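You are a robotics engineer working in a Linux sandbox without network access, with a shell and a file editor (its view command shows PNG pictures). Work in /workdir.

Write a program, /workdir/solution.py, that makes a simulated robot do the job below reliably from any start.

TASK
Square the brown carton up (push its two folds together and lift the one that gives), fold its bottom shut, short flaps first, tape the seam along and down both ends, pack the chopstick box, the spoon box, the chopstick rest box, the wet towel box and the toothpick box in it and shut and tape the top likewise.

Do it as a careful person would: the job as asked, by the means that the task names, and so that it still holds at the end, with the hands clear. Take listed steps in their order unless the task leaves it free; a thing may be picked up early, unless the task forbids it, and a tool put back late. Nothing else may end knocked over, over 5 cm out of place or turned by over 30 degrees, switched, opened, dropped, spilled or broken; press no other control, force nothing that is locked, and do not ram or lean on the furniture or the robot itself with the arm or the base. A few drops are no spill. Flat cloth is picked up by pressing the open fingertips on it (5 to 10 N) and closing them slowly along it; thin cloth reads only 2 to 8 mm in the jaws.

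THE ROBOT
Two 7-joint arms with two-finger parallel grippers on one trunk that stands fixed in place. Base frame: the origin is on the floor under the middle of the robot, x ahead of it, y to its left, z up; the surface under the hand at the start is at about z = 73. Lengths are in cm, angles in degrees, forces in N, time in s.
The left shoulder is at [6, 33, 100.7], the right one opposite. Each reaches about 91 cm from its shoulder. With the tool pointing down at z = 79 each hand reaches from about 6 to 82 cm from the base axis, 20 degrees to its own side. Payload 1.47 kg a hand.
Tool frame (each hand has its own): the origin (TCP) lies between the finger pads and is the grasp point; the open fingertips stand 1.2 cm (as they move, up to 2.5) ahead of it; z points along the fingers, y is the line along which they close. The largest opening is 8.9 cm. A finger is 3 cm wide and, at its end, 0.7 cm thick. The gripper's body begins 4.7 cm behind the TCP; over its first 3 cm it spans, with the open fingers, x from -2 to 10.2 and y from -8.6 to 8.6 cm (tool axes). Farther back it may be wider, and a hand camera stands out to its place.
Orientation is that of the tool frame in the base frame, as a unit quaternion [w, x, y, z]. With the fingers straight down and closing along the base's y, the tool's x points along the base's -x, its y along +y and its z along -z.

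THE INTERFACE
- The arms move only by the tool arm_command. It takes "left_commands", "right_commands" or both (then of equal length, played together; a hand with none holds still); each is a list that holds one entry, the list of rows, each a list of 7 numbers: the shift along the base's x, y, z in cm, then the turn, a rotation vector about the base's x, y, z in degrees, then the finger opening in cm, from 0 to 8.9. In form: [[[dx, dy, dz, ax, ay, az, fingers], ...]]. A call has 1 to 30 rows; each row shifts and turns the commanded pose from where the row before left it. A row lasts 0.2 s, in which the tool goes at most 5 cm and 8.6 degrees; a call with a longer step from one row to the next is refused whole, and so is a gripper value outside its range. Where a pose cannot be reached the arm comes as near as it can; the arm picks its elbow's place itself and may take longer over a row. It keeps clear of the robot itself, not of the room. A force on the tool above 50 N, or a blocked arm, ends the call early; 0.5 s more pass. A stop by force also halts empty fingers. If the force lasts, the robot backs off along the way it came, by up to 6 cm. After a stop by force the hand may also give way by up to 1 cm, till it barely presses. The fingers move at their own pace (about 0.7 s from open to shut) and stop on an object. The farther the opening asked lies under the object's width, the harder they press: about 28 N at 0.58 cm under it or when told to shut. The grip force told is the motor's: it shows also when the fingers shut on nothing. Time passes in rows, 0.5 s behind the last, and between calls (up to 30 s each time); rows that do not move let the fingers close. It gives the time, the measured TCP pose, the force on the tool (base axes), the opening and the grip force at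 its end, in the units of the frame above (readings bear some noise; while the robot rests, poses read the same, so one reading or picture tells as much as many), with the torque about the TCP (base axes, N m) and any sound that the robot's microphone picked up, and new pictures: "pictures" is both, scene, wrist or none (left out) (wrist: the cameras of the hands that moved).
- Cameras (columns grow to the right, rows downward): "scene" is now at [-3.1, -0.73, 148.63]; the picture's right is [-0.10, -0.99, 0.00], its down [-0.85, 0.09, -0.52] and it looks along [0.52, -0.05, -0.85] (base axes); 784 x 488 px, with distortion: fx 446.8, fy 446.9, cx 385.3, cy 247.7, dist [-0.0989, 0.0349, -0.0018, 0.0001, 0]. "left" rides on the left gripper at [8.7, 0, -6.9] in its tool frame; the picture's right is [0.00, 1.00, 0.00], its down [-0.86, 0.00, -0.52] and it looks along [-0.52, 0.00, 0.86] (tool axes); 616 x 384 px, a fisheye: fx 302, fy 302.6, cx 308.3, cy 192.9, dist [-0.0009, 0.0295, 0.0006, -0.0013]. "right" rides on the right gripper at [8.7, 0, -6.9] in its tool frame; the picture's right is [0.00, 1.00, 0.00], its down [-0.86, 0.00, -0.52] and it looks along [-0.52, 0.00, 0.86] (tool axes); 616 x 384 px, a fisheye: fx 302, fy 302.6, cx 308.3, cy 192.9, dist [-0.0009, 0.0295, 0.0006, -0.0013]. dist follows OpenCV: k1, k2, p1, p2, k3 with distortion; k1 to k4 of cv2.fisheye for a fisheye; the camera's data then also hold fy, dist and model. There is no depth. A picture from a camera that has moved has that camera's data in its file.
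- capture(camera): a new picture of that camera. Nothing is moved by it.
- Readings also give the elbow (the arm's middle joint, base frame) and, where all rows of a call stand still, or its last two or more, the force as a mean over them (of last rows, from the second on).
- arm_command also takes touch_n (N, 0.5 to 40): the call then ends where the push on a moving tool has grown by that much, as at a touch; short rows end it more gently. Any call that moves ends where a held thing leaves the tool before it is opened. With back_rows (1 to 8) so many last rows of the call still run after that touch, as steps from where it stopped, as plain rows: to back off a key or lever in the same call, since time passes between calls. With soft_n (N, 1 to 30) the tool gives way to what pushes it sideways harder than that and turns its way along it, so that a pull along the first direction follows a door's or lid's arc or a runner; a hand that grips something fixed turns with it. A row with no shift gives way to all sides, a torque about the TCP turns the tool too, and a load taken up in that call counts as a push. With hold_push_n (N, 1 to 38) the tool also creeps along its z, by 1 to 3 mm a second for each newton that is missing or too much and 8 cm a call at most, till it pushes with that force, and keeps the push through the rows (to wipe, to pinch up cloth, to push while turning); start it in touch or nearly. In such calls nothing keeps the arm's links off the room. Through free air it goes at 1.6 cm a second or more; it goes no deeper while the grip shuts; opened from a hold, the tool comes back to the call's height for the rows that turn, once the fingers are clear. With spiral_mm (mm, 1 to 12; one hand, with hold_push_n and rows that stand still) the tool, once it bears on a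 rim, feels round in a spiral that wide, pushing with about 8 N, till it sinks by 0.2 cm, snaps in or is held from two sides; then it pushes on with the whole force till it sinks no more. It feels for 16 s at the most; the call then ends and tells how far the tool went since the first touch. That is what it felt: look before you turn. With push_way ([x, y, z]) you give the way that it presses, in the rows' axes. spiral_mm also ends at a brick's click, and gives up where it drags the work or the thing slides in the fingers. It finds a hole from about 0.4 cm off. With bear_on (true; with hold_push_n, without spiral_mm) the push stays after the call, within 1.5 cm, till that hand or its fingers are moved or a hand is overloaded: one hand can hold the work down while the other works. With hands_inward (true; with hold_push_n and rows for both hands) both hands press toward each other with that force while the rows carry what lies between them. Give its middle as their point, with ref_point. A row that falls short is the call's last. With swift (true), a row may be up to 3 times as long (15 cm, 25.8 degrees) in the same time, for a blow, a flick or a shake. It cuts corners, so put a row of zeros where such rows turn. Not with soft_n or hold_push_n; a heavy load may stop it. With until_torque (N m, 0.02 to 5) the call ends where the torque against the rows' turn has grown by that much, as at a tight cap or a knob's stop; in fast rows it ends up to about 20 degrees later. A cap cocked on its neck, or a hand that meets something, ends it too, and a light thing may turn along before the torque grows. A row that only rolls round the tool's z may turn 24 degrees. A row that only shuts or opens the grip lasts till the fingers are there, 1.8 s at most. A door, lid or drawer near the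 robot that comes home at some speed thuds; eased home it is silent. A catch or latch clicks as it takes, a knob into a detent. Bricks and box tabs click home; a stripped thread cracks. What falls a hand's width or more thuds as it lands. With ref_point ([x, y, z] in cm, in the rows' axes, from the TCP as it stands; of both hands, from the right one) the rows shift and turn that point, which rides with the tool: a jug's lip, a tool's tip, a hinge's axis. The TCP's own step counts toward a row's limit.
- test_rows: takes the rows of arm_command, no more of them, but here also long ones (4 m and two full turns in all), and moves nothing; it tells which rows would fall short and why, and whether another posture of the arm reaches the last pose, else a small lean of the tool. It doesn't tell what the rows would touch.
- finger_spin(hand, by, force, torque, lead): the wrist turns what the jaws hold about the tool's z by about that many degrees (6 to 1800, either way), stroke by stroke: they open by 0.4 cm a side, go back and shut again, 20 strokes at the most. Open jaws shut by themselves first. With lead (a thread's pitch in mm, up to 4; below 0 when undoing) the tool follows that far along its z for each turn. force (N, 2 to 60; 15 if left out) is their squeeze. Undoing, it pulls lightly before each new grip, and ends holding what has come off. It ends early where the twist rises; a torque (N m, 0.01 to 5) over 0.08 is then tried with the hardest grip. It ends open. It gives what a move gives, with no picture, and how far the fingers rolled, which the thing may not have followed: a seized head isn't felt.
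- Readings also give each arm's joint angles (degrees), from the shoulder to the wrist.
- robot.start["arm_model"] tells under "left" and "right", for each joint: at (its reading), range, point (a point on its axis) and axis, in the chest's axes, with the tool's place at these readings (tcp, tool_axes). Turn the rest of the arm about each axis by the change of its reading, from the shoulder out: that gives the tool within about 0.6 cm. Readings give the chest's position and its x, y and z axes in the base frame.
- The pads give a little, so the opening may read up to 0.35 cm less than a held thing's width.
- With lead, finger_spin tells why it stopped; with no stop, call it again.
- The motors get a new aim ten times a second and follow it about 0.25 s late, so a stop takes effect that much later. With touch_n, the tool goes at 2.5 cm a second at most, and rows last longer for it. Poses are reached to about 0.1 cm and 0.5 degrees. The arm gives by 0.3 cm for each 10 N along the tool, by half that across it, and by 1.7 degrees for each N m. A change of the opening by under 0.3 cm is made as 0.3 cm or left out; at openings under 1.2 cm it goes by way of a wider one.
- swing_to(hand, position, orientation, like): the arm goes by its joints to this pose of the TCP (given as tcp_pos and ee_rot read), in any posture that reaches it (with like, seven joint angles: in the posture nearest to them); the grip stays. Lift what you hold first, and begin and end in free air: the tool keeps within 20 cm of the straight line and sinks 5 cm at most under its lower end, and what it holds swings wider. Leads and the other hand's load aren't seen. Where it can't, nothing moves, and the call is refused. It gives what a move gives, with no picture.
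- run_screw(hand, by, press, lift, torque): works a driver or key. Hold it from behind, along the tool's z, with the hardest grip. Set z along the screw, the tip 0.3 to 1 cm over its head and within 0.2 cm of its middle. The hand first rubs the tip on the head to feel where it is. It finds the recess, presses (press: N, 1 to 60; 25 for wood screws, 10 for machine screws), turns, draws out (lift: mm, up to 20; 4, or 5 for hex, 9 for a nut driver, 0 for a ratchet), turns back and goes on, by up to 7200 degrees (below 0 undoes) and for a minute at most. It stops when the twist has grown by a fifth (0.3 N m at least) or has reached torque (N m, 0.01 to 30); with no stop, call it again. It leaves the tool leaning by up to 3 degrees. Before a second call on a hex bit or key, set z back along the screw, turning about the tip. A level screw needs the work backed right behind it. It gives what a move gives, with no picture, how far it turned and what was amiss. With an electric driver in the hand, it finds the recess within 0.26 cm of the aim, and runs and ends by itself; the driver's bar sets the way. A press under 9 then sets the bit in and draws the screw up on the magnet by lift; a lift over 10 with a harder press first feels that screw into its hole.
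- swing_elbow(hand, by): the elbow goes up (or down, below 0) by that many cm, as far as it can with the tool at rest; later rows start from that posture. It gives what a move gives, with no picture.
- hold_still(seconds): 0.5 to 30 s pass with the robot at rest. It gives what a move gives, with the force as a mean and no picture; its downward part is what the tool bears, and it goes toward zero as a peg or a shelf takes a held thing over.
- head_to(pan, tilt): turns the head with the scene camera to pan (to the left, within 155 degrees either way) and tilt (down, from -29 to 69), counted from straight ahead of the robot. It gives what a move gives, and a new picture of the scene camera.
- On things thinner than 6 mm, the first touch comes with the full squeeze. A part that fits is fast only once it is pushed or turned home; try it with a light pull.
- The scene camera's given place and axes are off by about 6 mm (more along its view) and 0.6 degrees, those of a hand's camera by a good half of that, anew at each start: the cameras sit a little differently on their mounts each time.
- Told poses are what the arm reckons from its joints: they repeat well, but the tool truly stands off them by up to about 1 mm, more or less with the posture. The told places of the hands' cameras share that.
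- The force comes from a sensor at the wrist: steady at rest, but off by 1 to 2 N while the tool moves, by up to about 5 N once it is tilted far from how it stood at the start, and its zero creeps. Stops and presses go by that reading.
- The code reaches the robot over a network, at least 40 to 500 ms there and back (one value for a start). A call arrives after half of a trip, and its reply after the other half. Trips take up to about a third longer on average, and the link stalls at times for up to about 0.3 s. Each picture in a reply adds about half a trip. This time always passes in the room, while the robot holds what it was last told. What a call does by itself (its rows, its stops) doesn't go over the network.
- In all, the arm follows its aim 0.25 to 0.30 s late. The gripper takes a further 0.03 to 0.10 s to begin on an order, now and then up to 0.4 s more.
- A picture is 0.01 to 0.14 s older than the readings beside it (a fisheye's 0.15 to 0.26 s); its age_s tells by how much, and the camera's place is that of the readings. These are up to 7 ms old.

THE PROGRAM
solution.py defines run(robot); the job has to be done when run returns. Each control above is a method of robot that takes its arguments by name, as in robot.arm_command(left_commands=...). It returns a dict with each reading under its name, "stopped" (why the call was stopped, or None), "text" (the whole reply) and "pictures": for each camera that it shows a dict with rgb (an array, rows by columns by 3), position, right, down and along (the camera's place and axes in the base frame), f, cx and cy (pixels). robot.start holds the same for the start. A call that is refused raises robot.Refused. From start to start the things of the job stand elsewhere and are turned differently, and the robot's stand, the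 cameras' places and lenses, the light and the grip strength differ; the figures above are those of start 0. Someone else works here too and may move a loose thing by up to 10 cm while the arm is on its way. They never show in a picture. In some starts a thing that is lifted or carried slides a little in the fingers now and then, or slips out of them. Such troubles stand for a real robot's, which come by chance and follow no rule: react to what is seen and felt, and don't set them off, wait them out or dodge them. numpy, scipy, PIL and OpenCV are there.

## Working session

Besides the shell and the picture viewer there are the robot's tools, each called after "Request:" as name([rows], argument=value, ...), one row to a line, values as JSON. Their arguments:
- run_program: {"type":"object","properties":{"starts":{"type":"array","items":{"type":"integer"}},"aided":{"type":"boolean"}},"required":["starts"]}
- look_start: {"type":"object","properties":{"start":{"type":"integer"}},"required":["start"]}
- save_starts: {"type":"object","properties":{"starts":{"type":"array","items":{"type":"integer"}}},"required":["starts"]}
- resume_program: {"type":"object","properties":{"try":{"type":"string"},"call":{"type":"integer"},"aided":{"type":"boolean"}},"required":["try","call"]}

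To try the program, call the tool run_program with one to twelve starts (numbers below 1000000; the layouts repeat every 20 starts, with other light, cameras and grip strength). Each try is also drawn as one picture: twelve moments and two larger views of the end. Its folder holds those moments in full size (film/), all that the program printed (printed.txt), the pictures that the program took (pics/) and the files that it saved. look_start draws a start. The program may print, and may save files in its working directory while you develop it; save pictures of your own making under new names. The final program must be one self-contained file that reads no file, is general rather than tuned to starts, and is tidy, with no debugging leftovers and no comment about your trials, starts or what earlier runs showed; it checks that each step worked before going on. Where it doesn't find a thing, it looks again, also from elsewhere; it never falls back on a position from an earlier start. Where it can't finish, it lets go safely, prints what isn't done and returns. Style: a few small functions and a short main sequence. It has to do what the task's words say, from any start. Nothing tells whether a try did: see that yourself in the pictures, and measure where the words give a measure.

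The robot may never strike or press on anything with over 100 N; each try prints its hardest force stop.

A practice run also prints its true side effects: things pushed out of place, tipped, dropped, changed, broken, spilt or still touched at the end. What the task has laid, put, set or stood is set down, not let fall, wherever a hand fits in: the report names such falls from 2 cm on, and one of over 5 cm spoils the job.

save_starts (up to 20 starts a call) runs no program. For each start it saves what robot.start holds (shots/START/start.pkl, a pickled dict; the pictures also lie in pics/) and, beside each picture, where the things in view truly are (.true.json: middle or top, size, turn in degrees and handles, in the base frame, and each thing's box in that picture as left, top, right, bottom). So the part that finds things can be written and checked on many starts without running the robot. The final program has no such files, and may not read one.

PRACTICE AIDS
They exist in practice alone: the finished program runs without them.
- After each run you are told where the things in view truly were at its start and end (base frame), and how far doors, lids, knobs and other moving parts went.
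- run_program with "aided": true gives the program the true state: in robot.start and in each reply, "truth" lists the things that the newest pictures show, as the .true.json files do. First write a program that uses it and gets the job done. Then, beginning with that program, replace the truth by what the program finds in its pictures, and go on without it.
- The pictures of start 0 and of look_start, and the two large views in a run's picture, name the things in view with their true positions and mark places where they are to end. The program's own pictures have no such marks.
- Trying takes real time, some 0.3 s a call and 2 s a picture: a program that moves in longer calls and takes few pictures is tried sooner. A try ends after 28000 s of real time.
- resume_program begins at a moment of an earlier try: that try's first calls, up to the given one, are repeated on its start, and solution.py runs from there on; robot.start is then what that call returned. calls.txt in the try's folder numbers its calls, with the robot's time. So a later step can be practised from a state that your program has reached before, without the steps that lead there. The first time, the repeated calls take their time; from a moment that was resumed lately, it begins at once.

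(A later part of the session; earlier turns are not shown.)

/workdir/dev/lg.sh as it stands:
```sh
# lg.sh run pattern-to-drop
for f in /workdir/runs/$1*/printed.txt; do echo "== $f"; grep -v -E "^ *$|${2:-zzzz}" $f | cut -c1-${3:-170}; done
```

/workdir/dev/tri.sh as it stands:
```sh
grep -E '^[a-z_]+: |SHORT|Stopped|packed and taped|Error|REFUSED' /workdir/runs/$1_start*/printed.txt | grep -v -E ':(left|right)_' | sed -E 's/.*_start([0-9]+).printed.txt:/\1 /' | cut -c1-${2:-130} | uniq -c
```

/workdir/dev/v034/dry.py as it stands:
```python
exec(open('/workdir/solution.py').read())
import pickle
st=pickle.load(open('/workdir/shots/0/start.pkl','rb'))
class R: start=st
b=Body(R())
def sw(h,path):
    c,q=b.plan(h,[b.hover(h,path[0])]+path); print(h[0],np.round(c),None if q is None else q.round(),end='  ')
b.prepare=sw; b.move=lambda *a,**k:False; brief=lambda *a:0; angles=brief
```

Request:
run_program(starts=[45,80,85,70,72,73,74,75,76,77,79,98])

```text
start 45: the program ran to its end; ended at 1163 s after 538 calls; force stops 0; side effects: none; picture: runs/045_start45/film.png
truly, at the start (base frame, cm): brown carton middle [44.4, 13.0, 74.0], turned -89.0 degrees; chopstick box middle [49.6, -40.1, 75.3], turned 171.0 degrees; brown carton inside top [39.9, 12.9, 82.6], turned -89.0 degrees; spoon box middle [32.6, 35.7, 75.6], turned -87.0 degrees; chopstick rest box middle [41.5, 42.2, 75.3], turned -94.0 degrees; wet towel box middle [48.6, 36.0, 75.6], turned -88.0 degrees; toothpick box middle [57.7, 40.7, 75.4], turned 3.0 degrees; brown carton back wall middle [44.8, -4.0, 75.0], turned to 178.0 degrees (shut 90.0, open 0.0); brown carton back top flap middle [54.1, -3.8, 75.0], turned to 0.0 degrees (shut 90.0, open 0.0); teal prep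 board middle [45.1, 3.5, 73.4], turned -89.0 degrees; brown carton back bottom flap middle [35.4, -4.2, 75.0], turned to 0.0 degrees (shut 90.0, open 0.0); brown carton front top flap middle [53.8, 13.2, 74.0], turned to 0.0 degrees (shut 90.0, open 0.0); brown carton left wall middle [44.3, 16.5, 74.7], turned to 2.0 degrees (shut 90.0, open 0.0); brown carton left top flap middle [53.3, 16.7, 74.7], turned to 0.0 degrees (shut 90.0, open 0.0); brown carton front bottom flap middle [35.0, 12.8, 74.0], turned to 0.0 degrees (shut 90.0, open 0.0); brown carton left bottom flap middle [35.3, 16.3, 74.7], turned to 0.0 degrees (shut 90.0, open 0.0)
truly, at the end (base frame, cm): brown carton middle [62.5, 0.0, 79.0], turned -90.0 degrees; brown carton left top flap middle [53.8, 7.8, 83.7], turned to 90.0 degrees (shut 90.0, open 0.0); brown carton right top flap middle [53.8, -7.9, 83.7], turned to 90.0 degrees (shut 90.0, open 0.0); brown carton back top flap middle [49.4, -0.1, 84.1], turned to 90.3 degrees (shut 90.0, open 0.0)
truly, parts that move: brown carton back wall turns from 90 (shut) to 0 (open) degrees: 178 at the start, 45 to 178 on the way, 90.2 at the end; brown carton back top flap turns from 90 (shut) to 0 (open) degrees: 0 at the start, -1.4 to 90.3 on the way, 90.3 at the end; brown carton back bottom flap turns from 90 (shut) to 0 (open) degrees: 0 at the start, 0 to 90.3 on the way, 90 at the end; brown carton front top flap turns from 90 (shut) to 0 (open) degrees: 0 at the start, -2.5 to 90.3 on the way, 90.3 at the end; brown carton left wall turns from 90 (shut) to 0 (open) degrees: 2 at the start, 2 to 135 on the way, 89.8 at the end; brown carton left top flap turns from 90 (shut) to 0 (open) degrees: 0 at the start, 0 to 95.9 on the way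, 90 at the end; brown carton front bottom flap turns from 90 (shut) to 0 (open) degrees: 0 at the start, -1.5 to 90.3 on the way, 90 at the end; brown carton left bottom flap turns from 90 (shut) to 0 (open) degrees: 0 at the start, 0 to 97 on the way, 89.7 at the end

start 80: the program ran to its end; ended at 1168 s after 539 calls; force stops 0; side effects: ware picks was dropped, not set down; toothpick box was let fall 6 cm into its place; picture: runs/045_start80/film.png
truly, at the start (base frame, cm): chopstick box middle [47.3, -44.6, 75.3], turned 166.0 degrees; brown carton inside top [39.1, 10.6, 82.6], turned -90.0 degrees; spoon box middle [32.3, 33.6, 75.6], turned -88.0 degrees; chopstick rest box middle [40.3, 33.1, 75.3], turned -93.0 degrees; wet towel box middle [48.4, 36.7, 75.6], turned 74.0 degrees; toothpick box middle [59.9, 30.8, 75.4], turned -14.0 degrees; brown carton back wall middle [43.5, -6.4, 75.0], turned to 178.0 degrees (shut 90.0, open 0.0); brown carton back top flap middle [52.9, -6.5, 75.0], turned to 0.0 degrees (shut 90.0, open 0.0); teal prep board middle [44.1, 1.0, 73.4], turned -90.0 degrees; brown carton back bottom flap middle [34.2, -6.4, 75.0], turned to 0.0 degrees (shut 90.0, open 0.0); brown carton front top flap middle [53.0, 10.5, 74.0], turned to 0.0 degrees (shut 90.0, open 0.0); brown carton left wall middle [43.6, 14.1, 74.7], turned to 2.0 degrees (shut 90.0, open 0.0); brown carton left top flap middle [52.6, 14.0, 74.7], turned to 0.0 degrees (shut 90.0, open 0.0); brown carton front bottom flap middle [34.2, 10.6, 74.0], turned to 0.0 degrees (shut 90.0, open 0.0); brown carton left bottom flap middle [34.6, 14.1, 74.7], turned to 0.0 degrees (shut 90.0, open 0.0); red tape gun middle [43.9, -28.4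, 76.7], turned 0.0 degrees
truly, at the end (base frame, cm): brown carton middle [59.9, -1.3, 79.0], turned -87.0 degrees; brown carton right top flap middle [51.7, -9.6, 83.7], turned to 90.0 degrees (shut 90.0, open 0.0); brown carton left top flap middle [50.9, 6.1, 83.7], turned to 90.0 degrees (shut 90.0, open 0.0); brown carton back top flap middle [46.9, -2.0, 84.1], turned to 90.3 degrees (shut 90.0, open 0.0); brown carton right wall middle [51.9, -13.9, 79.0], turned to 89.8 degrees (shut 90.0, open 0.0)
truly, parts that move: brown carton back wall turns from 90 (shut) to 0 (open) degrees: 178 at the start, 45 to 178 on the way, 90.2 at the end; brown carton back top flap turns from 90 (shut) to 0 (open) degrees: 0 at the start, -1.4 to 90.3 on the way, 90.3 at the end; brown carton back bottom flap turns from 90 (shut) to 0 (open) degrees: 0 at the start, 0 to 90.3 on the way, 90 at the end; brown carton front top flap turns from 90 (shut) to 0 (open) degrees: 0 at the start, -2.1 to 90.3 on the way, 90.3 at the end; brown carton left wall turns from 90 (shut) to 0 (open) degrees: 2 at the start, 2 to 135 on the way, 89.8 at the end; brown carton left top flap turns from 90 (shut) to 0 (open) degrees: 0 at the start, 0 to 97.1 on the way, 90 at the end; brown carton front bottom flap turns from 90 (shut) to 0 (open) degrees: 0 at the start, -1.4 to 90.3 on the way, 90 at the end; brown carton left bottom flap turns from 90 (shut) to 0 (open) degrees: 0 at the start, 0 to 96.7 on the way, 89.7 at the end

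start 85: the program ran to its end; ended at 1292 s after 608 calls; force stops 0; side effects: none; picture: runs/045_start85/film.png
truly, at the start (base frame, cm): brown carton middle [44.4, 13.0, 74.0], turned -89.0 degrees; chopstick box middle [49.6, -40.1, 75.3], turned 171.0 degrees; brown carton inside top [39.9, 12.9, 82.6], turned -89.0 degrees; spoon box middle [32.6, 35.7, 75.6], turned -87.0 degrees; chopstick rest box middle [41.5, 42.2, 75.3], turned -94.0 degrees; wet towel box middle [48.6, 36.1, 75.6], turned -88.0 degrees; toothpick box middle [57.7, 40.8, 75.4], turned 3.0 degrees; brown carton back wall middle [44.8, -4.0, 75.0], turned to 178.0 degrees (shut 90.0, open 0.0); brown carton back top flap middle [54.1, -3.8, 75.0], turned to 0.0 degrees (shut 90.0, open 0.0); brown carton back bottom flap middle [35.4, -4.2, 75.0], turned to 0.0 degrees (shut 90.0, open 0.0); teal prep board middle [45.1, 3.5, 73.4], turned -89.0 degrees; brown carton front top flap middle [53.8, 13.2, 74.0], turned to 0.0 degrees (shut 90.0, open 0.0); red tape gun middle [45.6, -26.0, 76.7], turned 1.0 degrees; brown carton left wall middle [44.3, 16.5, 74.7], turned to 2.0 degrees (shut 90.0, open 0.0); brown carton front bottom flap middle [35.0, 12.8, 74.0], turned to 0.0 degrees (shut 90.0, open 0.0); brown carton left top flap middle [53.3, 16.7, 74.7], turned to 0.0 degrees (shut 90.0, open 0.0)
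truly, at the end (base frame, cm): brown carton middle [61.8, -0.1, 79.0], turned -90.0 degrees; brown carton right top flap middle [53.0, -7.9, 83.7], turned to 90.0 degrees (shut 90.0, open 0.0); brown carton left top flap middle [53.1, 7.8, 83.7], turned to 90.0 degrees (shut 90.0, open 0.0); brown carton back top flap middle [48.7, -0.1, 84.1], turned to 90.3 degrees (shut 90.0, open 0.0)
truly, parts that move: brown carton back wall turns from 90 (shut) to 0 (open) degrees: 178 at the start, 45 to 178 on the way, 90.2 at the end; brown carton back top flap turns from 90 (shut) to 0 (open) degrees: 0 at the start, -1.5 to 90.3 on the way, 90.3 at the end; brown carton back bottom flap turns from 90 (shut) to 0 (open) degrees: 0 at the start, 0 to 90.3 on the way, 90 at the end; brown carton front top flap turns from 90 (shut) to 0 (open) degrees: 0 at the start, -2.8 to 90.3 on the way, 90.3 at the end; brown carton left wall turns from 90 (shut) to 0 (open) degrees: 2 at the start, 2 to 135 on the way, 89.8 at the end; brown carton front bottom flap turns from 90 (shut) to 0 (open) degrees: 0 at the start, -1.5 to 90.3 on the way, 90 at the end; brown carton left top flap turns from 90 (shut) to 0 (open) degrees: 0 at the start, 0 to 96.1 on the way, 90 at the end; brown carton right wall turns from 90 (shut) to 0 (open) degrees: 2 at the start, 2 to 93.7 on the way, 89.8 at the end

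start 70: the program ran to its end; ended at 1161 s after 521 calls; force stops 0; side effects: none; picture: runs/045_start70/film.png
truly, at the start (base frame, cm): brown carton middle [44.3, 5.6, 74.0], turned -91.0 degrees; chopstick box middle [40.9, -50.4, 75.2], turned -6.0 degrees; brown carton inside top [39.9, 5.6, 82.6], turned -91.0 degrees; spoon box middle [30.3, 33.4, 75.6], turned 89.0 degrees; chopstick rest box middle [39.3, 31.6, 75.3], turned -91.0 degrees; wet towel box middle [48.9, 32.6, 75.6], turned -92.0 degrees; toothpick box middle [59.2, 33.8, 75.4], turned -118.0 degrees; brown carton back wall middle [44.1, -11.4, 75.0], turned to 178.0 degrees (shut 90.0, open 0.0); brown carton back top flap middle [53.4, -11.6, 75.0], turned to 0.0 degrees (shut 90.0, open 0.0); teal prep board middle [44.7, -4.0, 73.4], turned -91.0 degrees; brown carton back bottom flap middle [34.7, -11.3, 75.0], turned to 0.0 degrees (shut 90.0, open 0.0); brown carton left wall middle [44.4, 9.1, 74.7], turned to 2.0 degrees (shut 90.0, open 0.0); brown carton front top flap middle [53.7, 5.4, 74.0], turned to 0.0 degrees (shut 90.0, open 0.0); brown carton left top flap middle [53.4, 8.9, 74.7], turned to 0.0 degrees (shut 90.0, open 0.0); brown carton front bottom flap middle [34.9, 5.7, 74.0], turned to 0.0 degrees (shut 90.0, open 0.0); brown carton left bottom flap middle [35.4, 9.2, 74.7], turned to 0.0 degrees (shut 90.0, open 0.0)
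truly, at the end (base frame, cm): brown carton middle [62.4, 0.0, 79.0], turned -91.0 degrees; brown carton right top flap middle [53.6, -7.8, 83.7], turned to 90.0 degrees (shut 90.0, open 0.0); brown carton left top flap middle [53.8, 7.9, 83.7], turned to 90.0 degrees (shut 90.0, open 0.0); brown carton back top flap middle [49.4, 0.1, 84.1], turned to 90.3 degrees (shut 90.0, open 0.0)
truly, parts that move: brown carton back wall turns from 90 (shut) to 0 (open) degrees: 178 at the start, 45 to 178 on the way, 90.2 at the end; brown carton back top flap turns from 90 (shut) to 0 (open) degrees: 0 at the start, -1.5 to 90.3 on the way, 90.3 at the end; brown carton back bottom flap turns from 90 (shut) to 0 (open) degrees: 0 at the start, 0 to 90.3 on the way, 90 at the end; brown carton left wall turns from 90 (shut) to 0 (open) degrees: 2 at the start, 2 to 135 on the way, 89.8 at the end; brown carton front top flap turns from 90 (shut) to 0 (open) degrees: 0 at the start, -2.5 to 90.3 on the way, 90.2 at the end; brown carton left top flap turns from 90 (shut) to 0 (open) degrees: 0 at the start, 0 to 95.2 on the way, 90 at the end; brown carton front bottom flap turns from 90 (shut) to 0 (open) degrees: 0 at the start, -1.4 to 90.3 on the way, 90 at the end; brown carton left bottom flap turns from 90 (shut) to 0 (open) degrees: 0 at the start, 0 to 96.2 on the way, 89.7 at the end

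start 72: the program ran to its end; ended at 1037 s after 518 calls; force stops 0; side effects: none; picture: runs/045_start72/film.png
truly, at the start (base frame, cm): brown carton middle [44.9, 9.0, 74.0], turned -89.0 degrees; chopstick box middle [48.5, -42.9, 75.3], turned 1.0 degrees; brown carton inside top [40.4, 8.9, 82.6], turned -89.0 degrees; spoon box middle [33.3, 31.8, 75.6], turned -87.0 degrees; chopstick rest box middle [40.9, 34.6, 75.3], turned -83.0 degrees; wet towel box middle [49.3, 32.0, 75.6], turned -88.0 degrees; toothpick box middle [61.7, 34.6, 75.4], turned 172.0 degrees; brown carton left wall middle [44.8, 12.5, 74.7], turned to 2.0 degrees (shut 90.0, open 0.0); brown carton back bottom flap middle [35.7, -8.1, 75.0], turned to 0.0 degrees (shut 90.0, open 0.0); brown carton left bottom flap middle [35.9, 12.4, 74.7], turned to 0.0 degrees (shut 90.0, open 0.0); brown carton back wall middle [45.1, -8.0, 75.0], turned to 178.0 degrees (shut 90.0, open 0.0); brown carton left top flap middle [53.8, 12.6, 74.7], turned to 0.0 degrees (shut 90.0, open 0.0); teal prep board middle [45.5, -0.5, 73.4], turned -89.0 degrees; brown carton front bottom flap middle [35.5, 8.9, 74.0], turned to 0.0 degrees (shut 90.0, open 0.0); brown carton front top flap middle [54.3, 9.1, 74.0], turned to 0.0 degrees (shut 90.0, open 0.0); brown carton back top flap middle [54.5, -7.9, 75.0], turned to 0.0 degrees (shut 90.0, open 0.0)
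truly, at the end (base frame, cm): brown carton middle [62.5, -0.3, 79.0], turned -90.0 degrees; brown carton right top flap middle [53.8, -8.1, 83.7], turned to 90.0 degrees (shut 90.0, open 0.0); brown carton left top flap middle [53.9, 7.6, 83.7], turned to 90.0 degrees (shut 90.0, open 0.0); brown carton back top flap middle [49.4, -0.2, 84.1], turned to 90.3 degrees (shut 90.0, open 0.0)
truly, parts that move: brown carton left wall turns from 90 (shut) to 0 (open) degrees: 2 at the start, 2 to 135 on the way, 89.9 at the end; brown carton back bottom flap turns from 90 (shut) to 0 (open) degrees: 0 at the start, 0 to 90.3 on the way, 90 at the end; brown carton left bottom flap turns from 90 (shut) to 0 (open) degrees: 0 at the start, 0 to 97.9 on the way, 89.7 at the end; brown carton back wall turns from 90 (shut) to 0 (open) degrees: 178 at the start, 45 to 178 on the way, 90.1 at the end; brown carton left top flap turns from 90 (shut) to 0 (open) degrees: 0 at the start, 0 to 97.6 on the way, 90 at the end; brown carton front bottom flap turns from 90 (shut) to 0 (open) degrees: 0 at the start, -1.2 to 90.3 on the way, 90 at the end; brown carton front top flap turns from 90 (shut) to 0 (open) degrees: 0 at the start, -3.3 to 90.3 on the way, 90.3 at the end; brown carton back top flap turns from 90 (shut) to 0 (open) degrees: 0 at the start, -1.5 to 90.3 on the way, 90.3 at the end

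start 73: the program ran to its end; ended at 1194 s after 513 calls; force stops 0; side effects: none; picture: runs/045_start73/film.png
truly, at the start (base frame, cm): chopstick box middle [38.2, -56.0, 75.3], turned -15.0 degrees; brown carton inside top [40.3, -2.3, 82.6], turned -91.0 degrees; spoon box middle [33.7, 20.8, 75.6], turned -89.0 degrees; chopstick rest box middle [42.5, 16.8, 75.3], turned 97.0 degrees; wet towel box middle [49.7, 20.6, 75.6], turned -90.0 degrees; toothpick box middle [58.8, 13.8, 75.4], turned 36.0 degrees; brown carton back wall middle [44.6, -19.3, 75.0], turned to 178.0 degrees (shut 90.0, open 0.0); brown carton back bottom flap middle [35.2, -19.2, 75.0], turned to 0.0 degrees (shut 90.0, open 0.0); brown carton left bottom flap middle [35.8, 1.3, 74.7], turned to 0.0 degrees (shut 90.0, open 0.0); brown carton back top flap middle [53.9, -19.5, 75.0], turned to 0.0 degrees (shut 90.0, open 0.0); teal prep board middle [45.2, -11.9, 73.4], turned -91.0 degrees; brown carton left wall middle [44.8, 1.2, 74.7], turned to 2.0 degrees (shut 90.0, open 0.0); brown carton front bottom flap middle [35.4, -2.2, 74.0], turned to 0.0 degrees (shut 90.0, open 0.0); red tape gun middle [44.6, -41.3, 76.7], turned -1.0 degrees; brown carton left top flap middle [53.8, 1.0, 74.7], turned to 0.0 degrees (shut 90.0, open 0.0); brown carton front top flap middle [54.1, -2.5, 74.0], turned to 0.0 degrees (shut 90.0, open 0.0)
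truly, at the end (base frame, cm): brown carton middle [61.5, -9.7, 79.0], turned -99.0 degrees; brown carton right top flap middle [51.6, -16.1, 83.7], turned to 90.0 degrees (shut 90.0, open 0.0); brown carton back top flap middle [48.6, -7.6, 84.1], turned to 90.3 degrees (shut 90.0, open 0.0); brown carton right wall middle [50.9, -20.3, 79.0], turned to 89.8 degrees (shut 90.0, open 0.0); brown carton front top flap middle [57.2, -9.0, 84.1], turned to 90.3 degrees (shut 90.0, open 0.0); brown carton back wall middle [44.3, -6.9, 79.0], turned to 90.2 degrees (shut 90.0, open 0.0)
truly, parts that move: brown carton back wall turns from 90 (shut) to 0 (open) degrees: 178 at the start, 45 to 178 on the way, 90.2 at the end; brown carton back bottom flap turns from 90 (shut) to 0 (open) degrees: 0 at the start, 0 to 90.3 on the way, 90 at the end; brown carton left bottom flap turns from 90 (shut) to 0 (open) degrees: 0 at the start, 0 to 97.7 on the way, 89.7 at the end; brown carton back top flap turns from 90 (shut) to 0 (open) degrees: 0 at the start, -1.4 to 90.3 on the way, 90.3 at the end; brown carton left wall turns from 90 (shut) to 0 (open) degrees: 2 at the start, 2 to 135 on the way, 89.8 at the end; brown carton front bottom flap turns from 90 (shut) to 0 (open) degrees: 0 at the start, -1.5 to 90.3 on the way, 90 at the end; brown carton left top flap turns from 90 (shut) to 0 (open) degrees: 0 at the start, 0 to 95.7 on the way, 90 at the end; brown carton front top flap turns from 90 (shut) to 0 (open) degrees: 0 at the start, -3.3 to 90.3 on the way, 90.3 at the end

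start 74: the program ran to its end; ended at 1054 s after 508 calls; force stops 0; side effects: none; picture: runs/045_start74/film.png
truly, at the start (base frame, cm): brown carton middle [48.9, 21.1, 74.0], turned -89.0 degrees; chopstick box middle [59.2, -34.7, 75.2], turned 176.0 degrees; brown carton inside top [44.4, 21.0, 82.6], turned -89.0 degrees; spoon box middle [37.1, 43.8, 75.6], turned -87.0 degrees; chopstick rest box middle [45.1, 43.5, 75.3], turned -92.0 degrees; wet towel box middle [53.0, 44.2, 75.6], turned -88.0 degrees; toothpick box middle [61.9, 37.0, 75.4], turned -17.0 degrees; brown carton back wall middle [49.3, 4.1, 75.0], turned to 178.0 degrees (shut 90.0, open 0.0); brown carton back top flap middle [58.6, 4.3, 75.0], turned to 0.0 degrees (shut 90.0, open 0.0); brown carton back bottom flap middle [39.9, 3.9, 75.0], turned to 0.0 degrees (shut 90.0, open 0.0); red tape gun middle [50.1, -17.9, 76.7], turned 1.0 degrees; teal prep board middle [49.6, 11.6, 73.4], turned -89.0 degrees; brown carton front top flap middle [58.3, 21.3, 74.0], turned to 0.0 degrees (shut 90.0, open 0.0); brown carton front bottom flap middle [39.5, 20.9, 74.0], turned to 0.0 degrees (shut 90.0, open 0.0); brown carton left wall middle [48.8, 24.6, 74.7], turned to 2.0 degrees (shut 90.0, open 0.0); brown carton left top flap middle [57.8, 24.8, 74.7], turned to 0.0 degrees (shut 90.0, open 0.0)
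truly, at the end (base frame, cm): brown carton middle [62.4, 4.1, 79.0], turned -86.0 degrees; brown carton left top flap middle [53.2, 11.3, 83.7], turned to 90.0 degrees (shut 90.0, open 0.0); brown carton back top flap middle [49.3, 3.2, 84.1], turned to 90.3 degrees (shut 90.0, open 0.0); brown carton right top flap middle [54.2, -4.4, 83.7], turned to 90.0 degrees (shut 90.0, open 0.0); brown carton left wall middle [52.9, 15.7, 79.0], turned to 89.8 degrees (shut 90.0, open 0.0)
truly, parts that move: brown carton back wall turns from 90 (shut) to 0 (open) degrees: 178 at the start, 45 to 178 on the way, 90.2 at the end; brown carton back top flap turns from 90 (shut) to 0 (open) degrees: 0 at the start, -1.3 to 90.3 on the way, 90.3 at the end; brown carton back bottom flap turns from 90 (shut) to 0 (open) degrees: 0 at the start, 0 to 90.3 on the way, 90 at the end; brown carton front top flap turns from 90 (shut) to 0 (open) degrees: 0 at the start, -2.3 to 90.3 on the way, 90.3 at the end; brown carton front bottom flap turns from 90 (shut) to 0 (open) degrees: 0 at the start, -0.6 to 90.3 on the way, 90 at the end; brown carton left wall turns from 90 (shut) to 0 (open) degrees: 2 at the start, 2 to 135 on the way, 89.8 at the end; brown carton left top flap turns from 90 (shut) to 0 (open) degrees: 0 at the start, 0 to 96.6 on the way, 90 at the end; brown carton right wall turns from 90 (shut) to 0 (open) degrees: 2 at the start, 2 to 93.6 on the way, 89.8 at the end

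start 75: the program ran to its end; ended at 1046 s after 515 calls; force stops 0; side effects: none; picture: runs/045_start75/film.png
truly, at the start (base frame, cm): brown carton middle [49.1, 14.1, 74.0], turned -90.0 degrees; chopstick box middle [49.2, -37.4, 75.3], turned 0.0 degrees; brown carton inside top [44.6, 14.1, 82.6], turned -90.0 degrees; spoon box middle [35.2, 39.2, 75.6], turned 92.0 degrees; chopstick rest box middle [46.0, 36.6, 75.3], turned -93.0 degrees; wet towel box middle [56.1, 44.5, 75.6], turned -47.0 degrees; toothpick box middle [62.2, 30.8, 75.4], turned -127.0 degrees; brown carton back wall middle [49.0, -2.9, 75.0], turned to 178.0 degrees (shut 90.0, open 0.0); brown carton back bottom flap middle [39.6, -2.9, 75.0], turned to 0.0 degrees (shut 90.0, open 0.0); teal prep board middle [49.5, 4.6, 73.4], turned -90.0 degrees; brown carton back top flap middle [58.4, -3.0, 75.0], turned to 0.0 degrees (shut 90.0, open 0.0); brown carton front bottom flap middle [39.7, 14.1, 74.0], turned to 0.0 degrees (shut 90.0, open 0.0); red tape gun middle [49.2, -24.9, 76.7], turned 0.0 degrees; brown carton left wall middle [49.1, 17.6, 74.7], turned to 2.0 degrees (shut 90.0, open 0.0); brown carton left bottom flap middle [40.1, 17.6, 74.7], turned to 0.0 degrees (shut 90.0, open 0.0); brown carton front top flap middle [58.5, 14.0, 74.0], turned to 0.0 degrees (shut 90.0, open 0.0)
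truly, at the end (base frame, cm): brown carton middle [62.6, -0.2, 79.0], turned -91.0 degrees; brown carton right top flap middle [53.8, -8.0, 83.7], turned to 90.0 degrees (shut 90.0, open 0.0); brown carton left top flap middle [54.0, 7.8, 83.7], turned to 90.0 degrees (shut 90.0, open 0.0); brown carton back top flap middle [49.6, -0.1, 84.1], turned to 90.3 degrees (shut 90.0, open 0.0)
truly, parts that move: brown carton back wall turns from 90 (shut) to 0 (open) degrees: 178 at the start, 45 to 178 on the way, 90.2 at the end; brown carton back bottom flap turns from 90 (shut) to 0 (open) degrees: 0 at the start, 0 to 90.3 on the way, 90 at the end; brown carton back top flap turns from 90 (shut) to 0 (open) degrees: 0 at the start, -1.4 to 90.3 on the way, 90.3 at the end; brown carton front bottom flap turns from 90 (shut) to 0 (open) degrees: 0 at the start, -1.5 to 90.3 on the way, 90 at the end; brown carton left wall turns from 90 (shut) to 0 (open) degrees: 2 at the start, 2 to 135 on the way, 89.8 at the end; brown carton left bottom flap turns from 90 (shut) to 0 (open) degrees: 0 at the start, 0 to 96.8 on the way, 89.7 at the end; brown carton front top flap turns from 90 (shut) to 0 (open) degrees: 0 at the start, -2.9 to 90.3 on the way, 90.2 at the end; brown carton right bottom flap turns from 90 (shut) to 0 (open) degrees: -0 at the start, -0 to 96.4 on the way, 89.7 at the end

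start 76: the program ran to its end; ended at 1026 s after 511 calls; force stops 0; side effects: none; picture: runs/045_start76/film.png
truly, at the start (base frame, cm): chopstick box middle [38.6, -46.8, 75.3], turned -146.0 degrees; brown carton inside top [34.7, 9.1, 82.6], turned -91.0 degrees; spoon box middle [24.6, 30.8, 75.6], turned -95.0 degrees; chopstick rest box middle [37.1, 34.7, 75.3], turned -121.0 degrees; wet towel box middle [54.6, 39.4, 75.6], turned 77.0 degrees; toothpick box middle [52.8, 23.6, 75.4], turned -4.0 degrees; brown carton back top flap middle [48.4, -8.0, 75.0], turned to 0.0 degrees (shut 90.0, open 0.0); carton leaflet middle [75.4, 5.0, 86.3], turned -103.0 degrees; brown carton back wall middle [39.0, -7.9, 75.0], turned to 178.0 degrees (shut 90.0, open 0.0); brown carton front top flap middle [48.5, 9.0, 74.0], turned to 0.0 degrees (shut 90.0, open 0.0); teal prep board middle [39.5, -0.4, 73.4], turned -91.0 degrees; brown carton left top flap middle [48.2, 12.5, 74.7], turned to 0.0 degrees (shut 90.0, open 0.0); brown carton left wall middle [39.2, 12.6, 74.7], turned to 2.0 degrees (shut 90.0, open 0.0); brown carton left bottom flap middle [30.2, 12.7, 74.7], turned to 0.0 degrees (shut 90.0, open 0.0); brown carton back bottom flap middle [29.6, -7.8, 75.0], turned to 0.0 degrees (shut 90.0, open 0.0); red tape gun middle [39.1, -29.9, 76.7], turned -1.0 degrees
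truly, at the end (base frame, cm): brown carton middle [55.6, -0.1, 79.0], turned -90.0 degrees; brown carton right top flap middle [47.0, -8.0, 83.7], turned to 90.0 degrees (shut 90.0, open 0.0); brown carton left top flap middle [46.9, 7.7, 83.7], turned to 90.0 degrees (shut 90.0, open 0.0); brown carton back top flap middle [42.6, -0.2, 84.1], turned to 90.3 degrees (shut 90.0, open 0.0); brown carton right wall middle [47.0, -12.3, 79.0], turned to 89.8 degrees (shut 90.0, open 0.0); brown carton left wall middle [46.8, 12.0, 79.0], turned to 89.8 degrees (shut 90.0, open 0.0); red tape gun middle [39.7, -29.6, 76.7], turned 0.0 degrees; brown carton front top flap middle [51.3, -0.1, 84.1], turned to 90.3 degrees (shut 90.0, open 0.0)
truly, parts that move: brown carton back top flap turns from 90 (shut) to 0 (open) degrees: 0 at the start, -1.5 to 90.3 on the way, 90.3 at the end; brown carton back wall turns from 90 (shut) to 0 (open) degrees: 178 at the start, 45 to 178 on the way, 90.2 at the end; brown carton front top flap turns from 90 (shut) to 0 (open) degrees: 0 at the start, -1.6 to 90.3 on the way, 90.3 at the end; brown carton left top flap turns from 90 (shut) to 0 (open) degrees: 0 at the start, 0 to 97.2 on the way, 90 at the end; brown carton left wall turns from 90 (shut) to 0 (open) degrees: 2 at the start, 2 to 135 on the way, 89.8 at the end; brown carton left bottom flap turns from 90 (shut) to 0 (open) degrees: 0 at the start, 0 to 99.4 on the way, 89.7 at the end; brown carton back bottom flap turns from 90 (shut) to 0 (open) degrees: 0 at the start, -1.5 to 90.3 on the way, 90 at the end; brown carton right wall turns from 90 (shut) to 0 (open) degrees: 2 at the start, 2 to 93.9 on the way, 89.8 at the end

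start 77: the program ran to its end; ended at 1222 s after 545 calls; force stops 0; side effects: none; picture: runs/045_start77/film.png
truly, at the start (base frame, cm): brown carton middle [39.5, 13.5, 74.0], turned -90.0 degrees; chopstick box middle [40.0, -38.0, 75.3], turned 0.0 degrees; brown carton inside top [35.0, 13.5, 82.6], turned -90.0 degrees; spoon box middle [23.6, 41.2, 75.6], turned -90.0 degrees; chopstick rest box middle [36.2, 36.0, 75.3], turned -93.0 degrees; wet towel box middle [44.2, 36.5, 75.6], turned -89.0 degrees; toothpick box middle [56.7, 39.7, 75.4], turned 39.0 degrees; brown carton back wall middle [39.5, -3.5, 75.0], turned to 178.0 degrees (shut 90.0, open 0.0); teal prep board middle [40.0, 4.0, 73.4], turned -90.0 degrees; brown carton back bottom flap middle [30.1, -3.5, 75.0], turned to 0.0 degrees (shut 90.0, open 0.0); brown carton back top flap middle [48.9, -3.5, 75.0], turned to 0.0 degrees (shut 90.0, open 0.0); brown carton left wall middle [39.5, 17.0, 74.7], turned to 2.0 degrees (shut 90.0, open 0.0); brown carton front bottom flap middle [30.1, 13.5, 74.0], turned to 0.0 degrees (shut 90.0, open 0.0); brown carton front top flap middle [48.9, 13.5, 74.0], turned to 0.0 degrees (shut 90.0, open 0.0); brown carton left bottom flap middle [30.5, 17.0, 74.7], turned to 0.0 degrees (shut 90.0, open 0.0); brown carton left top flap middle [48.5, 17.0, 74.7], turned to 0.0 degrees (shut 90.0, open 0.0)
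truly, at the end (base frame, cm): brown carton middle [57.4, 0.2, 79.0], turned -90.0 degrees; brown carton left top flap middle [48.8, 8.1, 83.7], turned to 90.0 degrees (shut 90.0, open 0.0); brown carton right top flap middle [48.7, -7.6, 83.7], turned to 90.0 degrees (shut 90.0, open 0.0); brown carton back top flap middle [44.4, 0.3, 84.1], turned to 90.3 degrees (shut 90.0, open 0.0); red tape gun middle [40.4, -25.0, 76.7], turned 1.0 degrees; brown carton left wall middle [48.8, 12.5, 79.0], turned to 89.8 degrees (shut 90.0, open 0.0); brown carton right wall middle [48.6, -11.9, 79.0], turned to 89.8 degrees (shut 90.0, open 0.0)
truly, parts that move: brown carton back wall turns from 90 (shut) to 0 (open) degrees: 178 at the start, 45 to 178 on the way, 90.2 at the end; brown carton back bottom flap turns from 90 (shut) to 0 (open) degrees: 0 at the start, 0 to 90.3 on the way, 90 at the end; brown carton back top flap turns from 90 (shut) to 0 (open) degrees: 0 at the start, -1.5 to 90.3 on the way, 90.3 at the end; brown carton left wall turns from 90 (shut) to 0 (open) degrees: 2 at the start, 2 to 135 on the way, 89.8 at the end; brown carton front bottom flap turns from 90 (shut) to 0 (open) degrees: 0 at the start, -1.5 to 90.3 on the way, 90 at the end; brown carton front top flap turns from 90 (shut) to 0 (open) degrees: 0 at the start, -2.6 to 90.3 on the way, 90.3 at the end; brown carton left bottom flap turns from 90 (shut) to 0 (open) degrees: 0 at the start, 0 to 97.1 on the way, 89.7 at the end; brown carton left top flap turns from 90 (shut) to 0 (open) degrees: 0 at the start, 0 to 97.3 on the way, 90 at the end

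start 79: the program ran to its end; ended at 1241 s after 486 calls; force stops 0; side effects: none; picture: runs/045_start79/film.png
truly, at the start (base frame, cm): brown carton middle [40.1, -3.6, 74.0], turned -90.0 degrees; chopstick box middle [50.4, -51.6, 75.3], turned -10.0 degrees; brown carton inside top [35.6, -3.6, 82.6], turned -90.0 degrees; spoon box middle [28.7, 21.8, 75.6], turned -88.0 degrees; chopstick rest box middle [36.7, 21.3, 75.3], turned -93.0 degrees; wet towel box middle [44.7, 21.8, 75.6], turned -89.0 degrees; toothpick box middle [57.4, 15.8, 75.4], turned -79.0 degrees; brown carton back wall middle [40.0, -20.6, 75.0], turned to 178.0 degrees (shut 90.0, open 0.0); brown carton back top flap middle [49.4, -20.6, 75.0], turned to 0.0 degrees (shut 90.0, open 0.0); teal prep board middle [40.4, -10.7, 73.4], turned -90.0 degrees; brown carton back bottom flap middle [30.6, -20.5, 75.0], turned to 0.0 degrees (shut 90.0, open 0.0); brown carton front top flap middle [49.4, -3.7, 74.0], turned to 0.0 degrees (shut 90.0, open 0.0); brown carton left wall middle [40.1, -0.1, 74.7], turned to 2.0 degrees (shut 90.0, open 0.0); brown carton left top flap middle [49.1, -0.1, 74.7], turned to 0.0 degrees (shut 90.0, open 0.0); brown carton front bottom flap middle [30.7, -3.6, 74.0], turned to 0.0 degrees (shut 90.0, open 0.0); brown carton left bottom flap middle [31.1, 0.0, 74.7], turned to 0.0 degrees (shut 90.0, open 0.0)
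truly, at the end (base frame, cm): brown carton middle [57.8, -6.7, 79.0], turned -97.0 degrees; brown carton right top flap middle [48.2, -13.5, 83.7], turned to 90.0 degrees (shut 90.0, open 0.0); brown carton back top flap middle [44.9, -5.2, 84.1], turned to 90.3 degrees (shut 90.0, open 0.0); brown carton right wall middle [47.7, -17.8, 79.0], turned to 89.6 degrees (shut 90.0, open 0.0); brown carton front top flap middle [53.6, -6.2, 84.1], turned to 90.3 degrees (shut 90.0, open 0.0); brown carton left top flap middle [50.2, 2.1, 83.7], turned to 90.0 degrees (shut 90.0, open 0.0); brown carton back wall middle [40.6, -4.6, 79.0], turned to 90.4 degrees (shut 90.0, open 0.0)
truly, parts that move: brown carton back wall turns from 90 (shut) to 0 (open) degrees: 178 at the start, 45 to 178 on the way, 90.4 at the end; brown carton back top flap turns from 90 (shut) to 0 (open) degrees: 0 at the start, -1.5 to 90.3 on the way, 90.3 at the end; brown carton back bottom flap turns from 90 (shut) to 0 (open) degrees: 0 at the start, -3.3 to 90.3 on the way, 90 at the end; brown carton front top flap turns from 90 (shut) to 0 (open) degrees: 0 at the start, -2.9 to 90.3 on the way, 90.3 at the end; brown carton left wall turns from 90 (shut) to 0 (open) degrees: 2 at the start, 2 to 135 on the way, 89.6 at the end; brown carton left top flap turns from 90 (shut) to 0 (open) degrees: 0 at the start, 0 to 95.3 on the way, 90 at the end; brown carton front bottom flap turns from 90 (shut) to 0 (open) degrees: 0 at the start, -3.9 to 90.3 on the way, 90 at the end; brown carton left bottom flap turns from 90 (shut) to 0 (open) degrees: 0 at the start, 0 to 95.1 on the way, 89.7 at the end

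start 98: the program ran to its end; ended at 636 s after 293 calls; force stops 3, the hardest at 92 N; side effects: pressed on the robot itself with the arm or base; picture: runs/045_start98/film.png
truly, at the start (base frame, cm): brown carton middle [64.4, 13.7, 74.0], turned -90.0 degrees; chopstick box middle [70.1, -42.5, 75.2], turned 5.0 degrees; brown carton inside top [59.9, 13.7, 82.6], turned -90.0 degrees; spoon box middle [53.3, 36.8, 75.6], turned -88.0 degrees; chopstick rest box middle [61.3, 36.2, 75.3], turned -93.0 degrees; wet towel box middle [69.3, 36.6, 75.6], turned -89.0 degrees; toothpick box middle [77.3, 39.0, 75.4], turned 167.0 degrees; brown carton back bottom flap middle [54.9, -3.2, 75.0], turned to 0.0 degrees (shut 90.0, open 0.0); brown carton right bottom flap middle [55.2, -6.8, 74.3], turned to -0.0 degrees (shut 90.0, open 0.0); brown carton left bottom flap middle [55.4, 17.2, 74.7], turned to 0.0 degrees (shut 90.0, open 0.0); brown carton front bottom flap middle [55.0, 13.7, 74.0], turned to 0.0 degrees (shut 90.0, open 0.0); brown carton back wall middle [64.3, -3.3, 75.0], turned to 178.0 degrees (shut 90.0, open 0.0); brown carton left wall middle [64.4, 17.2, 74.7], turned to 2.0 degrees (shut 90.0, open 0.0); teal prep board middle [64.8, 4.2, 73.4], turned -90.0 degrees
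truly, at the end (base frame, cm): brown carton middle [54.6, 20.7, 87.4], turned -104.0 degrees; chopstick box middle [70.1, -42.8, 75.1], turned 5.0 degrees; brown carton inside top [63.0, 18.6, 91.9], turned -104.0 degrees; spoon box middle [53.3, 36.8, 75.6], turned -88.0 degrees; chopstick rest box middle [61.6, 37.7, 75.3], turned -97.0 degrees; wet towel box middle [69.4, 37.1, 75.6], turned -90.0 degrees; toothpick box middle [77.3, 39.0, 75.4], turned 167.0 degrees; brown carton right bottom flap middle [61.1, 11.0, 92.1], turned to 90.1 degrees (shut 90.0, open 0.0); brown carton front bottom flap middle [58.8, 19.7, 92.5], turned to 90.3 degrees (shut 90.0, open 0.0); brown carton back bottom flap middle [67.3, 17.5, 92.5], turned to 90.2 degrees (shut 90.0, open 0.0); brown carton right wall middle [60.1, 6.8, 87.4], turned to 89.8 degrees (shut 90.0, open 0.0); brown carton left bottom flap middle [64.9, 26.2, 92.1], turned to 90.0 degrees (shut 90.0, open 0.0); brown carton back wall middle [71.5, 16.5, 87.4], turned to 90.2 degrees (shut 90.0, open 0.0); brown carton right top flap middle [60.1, 6.9, 78.4], turned to 1.4 degrees (shut 90.0, open 0.0); brown carton left wall middle [66.0, 30.4, 87.4], turned to 89.8 degrees (shut 90.0, open 0.0); brown carton front top flap middle [55.0, 20.6, 78.1], turned to 5.3 degrees (shut 90.0, open 0.0)
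truly, parts that move: brown carton back bottom flap turns from 90 (shut) to 0 (open) degrees: 0 at the start, 0 to 90.3 on the way, 90.2 at the end; brown carton right bottom flap turns from 90 (shut) to 0 (open) degrees: -0 at the start, -0 to 96.1 on the way, 90.1 at the end; brown carton left bottom flap turns from 90 (shut) to 0 (open) degrees: 0 at the start, 0 to 96.3 on the way, 90 at the end; brown carton front bottom flap turns from 90 (shut) to 0 (open) degrees: 0 at the start, -1.9 to 90.3 on the way, 90.3 at the end; brown carton back wall turns from 90 (shut) to 0 (open) degrees: 178 at the start, 45 to 178 on the way, 90.2 at the end; brown carton left wall turns from 90 (shut) to 0 (open) degrees: 2 at the start, 2 to 135 on the way, 89.8 at the end; brown carton back top flap turns from 90 (shut) to 0 (open) degrees: 0 at the start, -0.8 to 5.6 on the way, -0.5 at the end; brown carton right wall turns from 90 (shut) to 0 (open) degrees: 2 at the start, 2 to 94 on the way, 89.8 at the end
```

```bash
cd /workdir; sh dev/tri.sh 045 150; sh dev/lg.sh 045_start80 'both|squeeze|swing|board |press|find |STOP|survey|bare' 120 | sed -n '/area chopstick box/,$p' | head -30; sh dev/lg.sh 045_start98 'both|squeeze|board |find |survey|bare' 210 | sed -n '/tape gun\|spot/,$p' | sed -n '12,50p'
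```

```text
      1 45 pack: the toothpick box is not in the jaws
      1 45 The carton is packed and taped.
      1 70 The carton is packed and taped.
      1 72 The carton is packed and taped.
      1 73 The carton is packed and taped.
      1 74 The carton is packed and taped.
      1 75 The carton is packed and taped.
      1 76 The carton is packed and taped.
      1 77 seal: the tape gun has slid in the jaws
      1 77 The carton is packed and taped.
      1 79 The carton is packed and taped.
      1 80 pack: stopped in row 16 (left hand): the held thing left the tool; the commanded pose is now the measured one
      1 80 The carton is packed and taped.
      1 85 pack: stopped in row 6 (left hand): the held thing left the tool; the commanded pose is now the measured one
      1 85 pack: stopped in row 13 (left hand): the held thing left the tool; the commanded pose is now the measured one
      1 85 pack: stopped in row 10 (left hand): the held thing left the tool; the commanded pose is now the measured one
      1 85 The carton is packed and taped.
      1 98   366 SHORT [60.2 -3.  96.2] 2.507413356352595 0.9818071114023811 [11.7, 43.2, 40.1, 59.8, -27.1, 84.6, 46.0] t: 366.2
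      1 98   370 SHORT [ 63.6  42.  119.6] 49.616166086665885 29.660026697612373 [11.4, 43.5, 40.3, 59.7, -26.6, 84.5, 45.8] t: 369.6
      1 98 seal: something is in the way of the tape gun
      1 98   379 SHORT [ 30.1  26.9 119. ] 44.497091239052864 0.5729531465932767 [21.6, 49.0, 36.9, 34.6, -27.7, 101.1, 41.8] t: 378.9
      1 98 seal: stopped in row 10 (right hand): the force on the tool passed its limit at 60 N (the readings are from after the stop) (hand on the other arm)
      1 98   387 SHORT [ 30.1  27.  119. ] 43.218191225512555 5.631509845422112 [25.7, 53.0, 36.0, 23.6, -24.8, 109.3, 39.0] t: 387.0
      1 98 seal: stopped in row 6 (right hand): the arm was blocked (hand on the other arm); the commanded pose is now the measured one
      1 98   572 SHORT [ 52.2  14.5 111.8] 14.322189405537555 0.19973849343112857 [35.3, -9.3, 12.8, 111.6, -35.9, 53.1, 64.2] t: 572.1
      1 98 seal: the right hand fell short of its aim
      1 98   574 SHORT [ 32.9  29.8 119.3] 34.77115960192879 4.332090453839025 [37.5, 59.8, 8.2, -4.6, -34.8, 124.9, 59.1] t: 573.5
      1 98   589 SHORT [ 49.2  14.  111.8] 14.413649294339349 0.32407141510157966 [39.5, -13.1, 10.1, 115.2, -36.5, 54.0, 65.5] t: 589.0
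      1 98 seal: the right hand fell short of its aim
      1 98   591 SHORT [ 32.5  30.2 119.3] 35.27329466350151 0.6249928781809562 [37.3, 59.0, 8.4, -3.3, -34.5, 124.9, 59.3] t: 590.9
      1 98   603 SHORT [ 48.7  13.5 111.8] 13.916186823597155 0.1466573541320527 [34.6, -13.7, 14.6, 115.6, -35.0, 53.5, 64.8] t: 602.8
      1 98 seal: the right hand fell short of its aim
      1 98   605 SHORT [ 32.3  30.2 119.3] 35.14206661277569 0.0 [37.7, 59.2, 11.3, -4.2, -37.9, 125.4, 58.9] t: 604.6
      1 98   619 SHORT [ 49.2  14.  111.8] 14.291358983677068 0.17160982992642498 [39.9, -12.9, 9.8, 114.9, -36.3, 54.1, 65.6] t: 618.8
      1 98 seal: the right hand fell short of its aim
      1 98   620 SHORT [ 32.3  30.2 119.3] 34.95961921195475 0.7153680993151778 [37.7, 58.9, 11.0, -3.6, -38.0, 125.6, 59.3] t: 619.9
      1 98   634 SHORT [ 48.7  13.5 111.8] 13.685430054102074 0.22913384154002925 [34.8, -13.5, 14.6, 115.4, -35.2, 53.5, 65.2] t: 634.1
      1 98 seal: the right hand fell short of its aim
      1 98   636 SHORT [ 32.3  30.3 119.3] 34.933113372015846 0.49878373480831023 [37.4, 58.2, 11.2, -2.6, -37.8, 125.7, 59.4] t: 636.0
      1 98 Stopped, as seal failed 8 times. Not done: taping the bottom, laying it on its side, standing it upright, packing the chopstick box, packing the sp
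  542 area chopstick box [np.float32(3.0)]
  553 straddle 1.8 0 r[ 47.3 -44.5  82.9]F[-1  0  0]w6.0
  558 grip r[ 47.3 -44.4  76.9]F[-1  0  0]w4.2
  578 set down -0.04 r[51.5 -0.  77.6]F[ 0  0 -2]w4.2
  588 pushed r[51.3  0.2 81. ]F[-1  0  0]w0.0
  605 area spoon box [np.float32(0.0)]
  618 straddle 1.8 0 l[32.  33.9 83.8]F[0 0 0]w6.8
  624 grip l[32.1 33.8 78. ]F[1 0 3]w5.0
  644 set down -0.0 l[50.5  4.3 78.7]F[ 0  0 -2]w5.0
  653 pushed l[51.5  4.3 81. ]F[0 0 0]w0.0
  667 area chopstick rest box [np.float32(0.0)]
  700 straddle 1.8 0 l[40.  33.4 83.2]F[0 0 0]w6.2
  704 grip l[40.1 33.4 77.3]F[2 0 3]w4.5
  722 set down -0.11 l[51.4 -4.9 78. ]F[0 0 0]w4.5
  740 area wet towel box [np.float32(0.0)]
  759 straddle 1.8 0 l[48.1 36.9 83.9]F[0 0 0]w6.8
  764 grip l[48.1 36.9 77.9]F[-1  0  0]w4.9
  780 set down -0.01 l[51.4 -4.5 81.6]F[0 0 0]w4.9
  796 area toothpick box [np.float32(0.0)]
  811 straddle 1.8 0 l[61.1 30.7 83.6]F[0 0 0]w6.0
  816 grip l[61.1 30.7 77.6]F[0 0 0]w4.2
pack: stopped in row 16 (left hand): the held thing left the tool; the commanded pose is now the measured one
  836 area toothpick box [np.float32(0.0), np.float32(0.0)]
  853 straddle 1.8 0 l[52.2 19.1 83.3]F[ 0  2 -1]w5.9
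  857 straddle 1 0 l[52.  18.8 83.4]F[ 0  2 -2]w5.1
  862 straddle 0.8 0.4 l[51.9 18.4 83.5]F[0 0 0]w5.0
  868 straddle 0.8 -0.4 l[52.2 19.1 81.2]F[0 0 0]w5.0
  871 grip l[52.3 19.2 77.6]F[0 0 0]w3.2
  886 set down 5.73 l[51.7  4.9 84.1]F[-1  0  0]w3.2
  973 spot 0.92 on its back [ 40.  -30.5  73.8] 0 truth None
  123 swing right 11.4 [ 37. -56. -10. 137. -31.  63.  34.]
  136 swing left 19.5 [ 52. -73. -31. 149.  16.  44. -99.]
  140 swing right 20.3 [ 51. -73. -31. 150.  15.  42. -97.]
  166 down 0.17 l[60.2 15.7 88.7]F[ 1  2 -1]w3.0 r[ 60.3 -14.9  88.9]F[ 0 -2  0]w2.9
  172 swing right 10.8 [ 13. -55.   2. 138. -10.  56.  17.]
  184 swing left 12.1 [  5. -40.  -0. 115.  15. 103.  99.]
  188 swing right 14.4 [ 12. -40.  -4. 115.  13. 102. 101.]
  220 press right 16 [15.   1.1]
  239 press right 16 [15.1  1.5]
  251 spot 0.9 on its back [ 63.  -26.5  73.8] 0 truth None
  251 swing right 9.0 [ 13. -55.   2. 138. -10.  56.  17.]
  261 swing left 7.9 [ -2. -41.  -0. 118.  26. 102.  94.]
  275 press left 22 [17.6  2. ]
  275 swing right 8.6 [ 24. -48.  -4. 125. -11.  81.  21.]
  284 swing right 18.8 [ 36. -49.  -9. 125. -18.  83.  27.]
  306 grip 27.5 l[60.   7.6 94.3]F[ 1 -1 18]w8.3 r[ 61.5 -27.   76.8]F[-1  0  2]w2.2
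  323 slide [ 0.2 -0.  -0.4] l[60.   7.6 94.3]F[ 1 -1 18]w8.3 r[ 60.4 -27.3 101.5]F[ 1  0 -4]w2.2
  328 press right 6.5 [5.7 2.5]
  331 roll [  0.2 -12.9  -0.4] rip, rip l[60.   7.7 94.3]F[ 1  0 18]w8.3 r[ 60.6 -23.5 107.7]F[ 1 -5 -3]w2.2
  339 press right 7.5 [7.7 1.2]
  341 roll [ 0.2 -7.2  0.9] riprip l[60.   7.6 94.3]F[ 1  0 17]w8.3 r[ 60.3  -5.6 112.2]F[ 1 -1  4]w2.2
  341 press right 7.5 [8.1 0. ]
  344 roll [ 0.2 -2.2  1. ] rip l[60.   7.6 94.3]F[ 1  0 17]w8.3 r[ 60.3  -0.6 112.2]F[ 0 -1  4]w2.2
  344 press right 7.5 [8.1 0. ]
  346 STOP stopped in row 3 (left hand): the held thing left the tool; the commanded pose is now the 
  356 roll [-0.   3.8  1. ] rip, rip, rip r[ 60.1  10.2 111.2]F[ 1  0 -2]w2.2
  357 press right 7.5 [7.1 0.4]
  362 roll [-0.2  9.7  1. ] rip, rip, rip r[ 59.9  21.9 107.8]F[0 0 3]w2.2
  366 SHORT [60.2 -3.  96.2] 2.507413356352595 0.9818071114023811 [11.7, 43.2, 40.1, 59.8, -27.1, 84.6, 46.0] t: 366.2
left_tcp_pos: [60.25, -2.76, 98.66]
left_ee_rot: [-0.003, 1.0, 0.003, 0.008]
left_contact_force: [0.6, -0.3, -0.1]
left_torque: [0.03, 0.07, -0.01]
left_width: 0.0
left_finger_force: 22.6
left_joint angles: [11.7, 43.2, 40.1, 59.8, -27.1, 84.6, 46.0]
left_elbow: [27.8, 25.01, 119.3]
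left hand out of reach, approached as far as the arm can: row 16 (row 16: the arm would meet the other arm;
  370 SHORT [ 63.6  42.  119.6] 49.616166086665885 29.660026697612373 [11.4, 43.5, 40.3, 59.7, -26.6, 84.5, 45.8] t: 369.6
```

```bash
cd /workdir && ls runs/045_start98/film | tr '\n' ' '; grep -A12 -E '^  366 SHORT' runs/045_start98/printed.txt | grep -E 'out of reach' | cut -c1-300; grep -h -E ' area ' runs/0[34]*_start*/printed.txt | grep -E 'float32.*float32' | sed 's/np.float32//g' | cut -c7-90 | sort | uniq | awk 'length<70' | grep -E '\(([1-9][0-9]+)\.' | head; grep -h -E 'swing right.* \[' runs/04[025]_start{78,98,61}/printed.txt | awk '$1>275 && $1<330' | cut -c1-80; cat /tmp/post.py | head -30
```

```text
00_0s.png 01_46s.png 02_95s.png 03_148s.png 04_217s.png 05_295s.png 06_405s.png 07_467s.png 08_516s.png 09_574s.png 10_605s.png 11_636s.png left hand out of reach, approached as far as the arm can: row 16 (row 16: the arm would meet the other arm;
  303 swing right 6.8 [ 18. -48.  -1. 125.  -7.  80.  17.]
  314 swing right 16.1 [ 14. -48.   1. 125.  -5.  80.  15.]
  284 swing right 18.8 [ 36. -49.  -9. 125. -18.  83.  27.]
  276 swing right 8.4 [ 24. -48.  -4. 125. -11.  81.  21.]
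  304 swing right 7.5 [ 23. -48.  -3. 125. -10.  81.  20.]
  315 swing right 18.0 [ 24. -48.  -4. 125. -11.  81.  21.]
import sys; args=sys.argv[1:]; sys.argv=['x']
exec(open('/workdir/dev/dry.py').read().replace("if __name__=='__main__':","if 0:"))
def dbg(b,tag,*a):
    if tag=='swing' and (a[2] is None or abs(a[2][0])>35 or abs(a[2][2])>30 or a[1]>40): print('  ',STEP[0],sys._getframe(2).f_code.co_name,*a)
for n in map(int,args):
    print('layout',n); r=setup(n); run(r)
```

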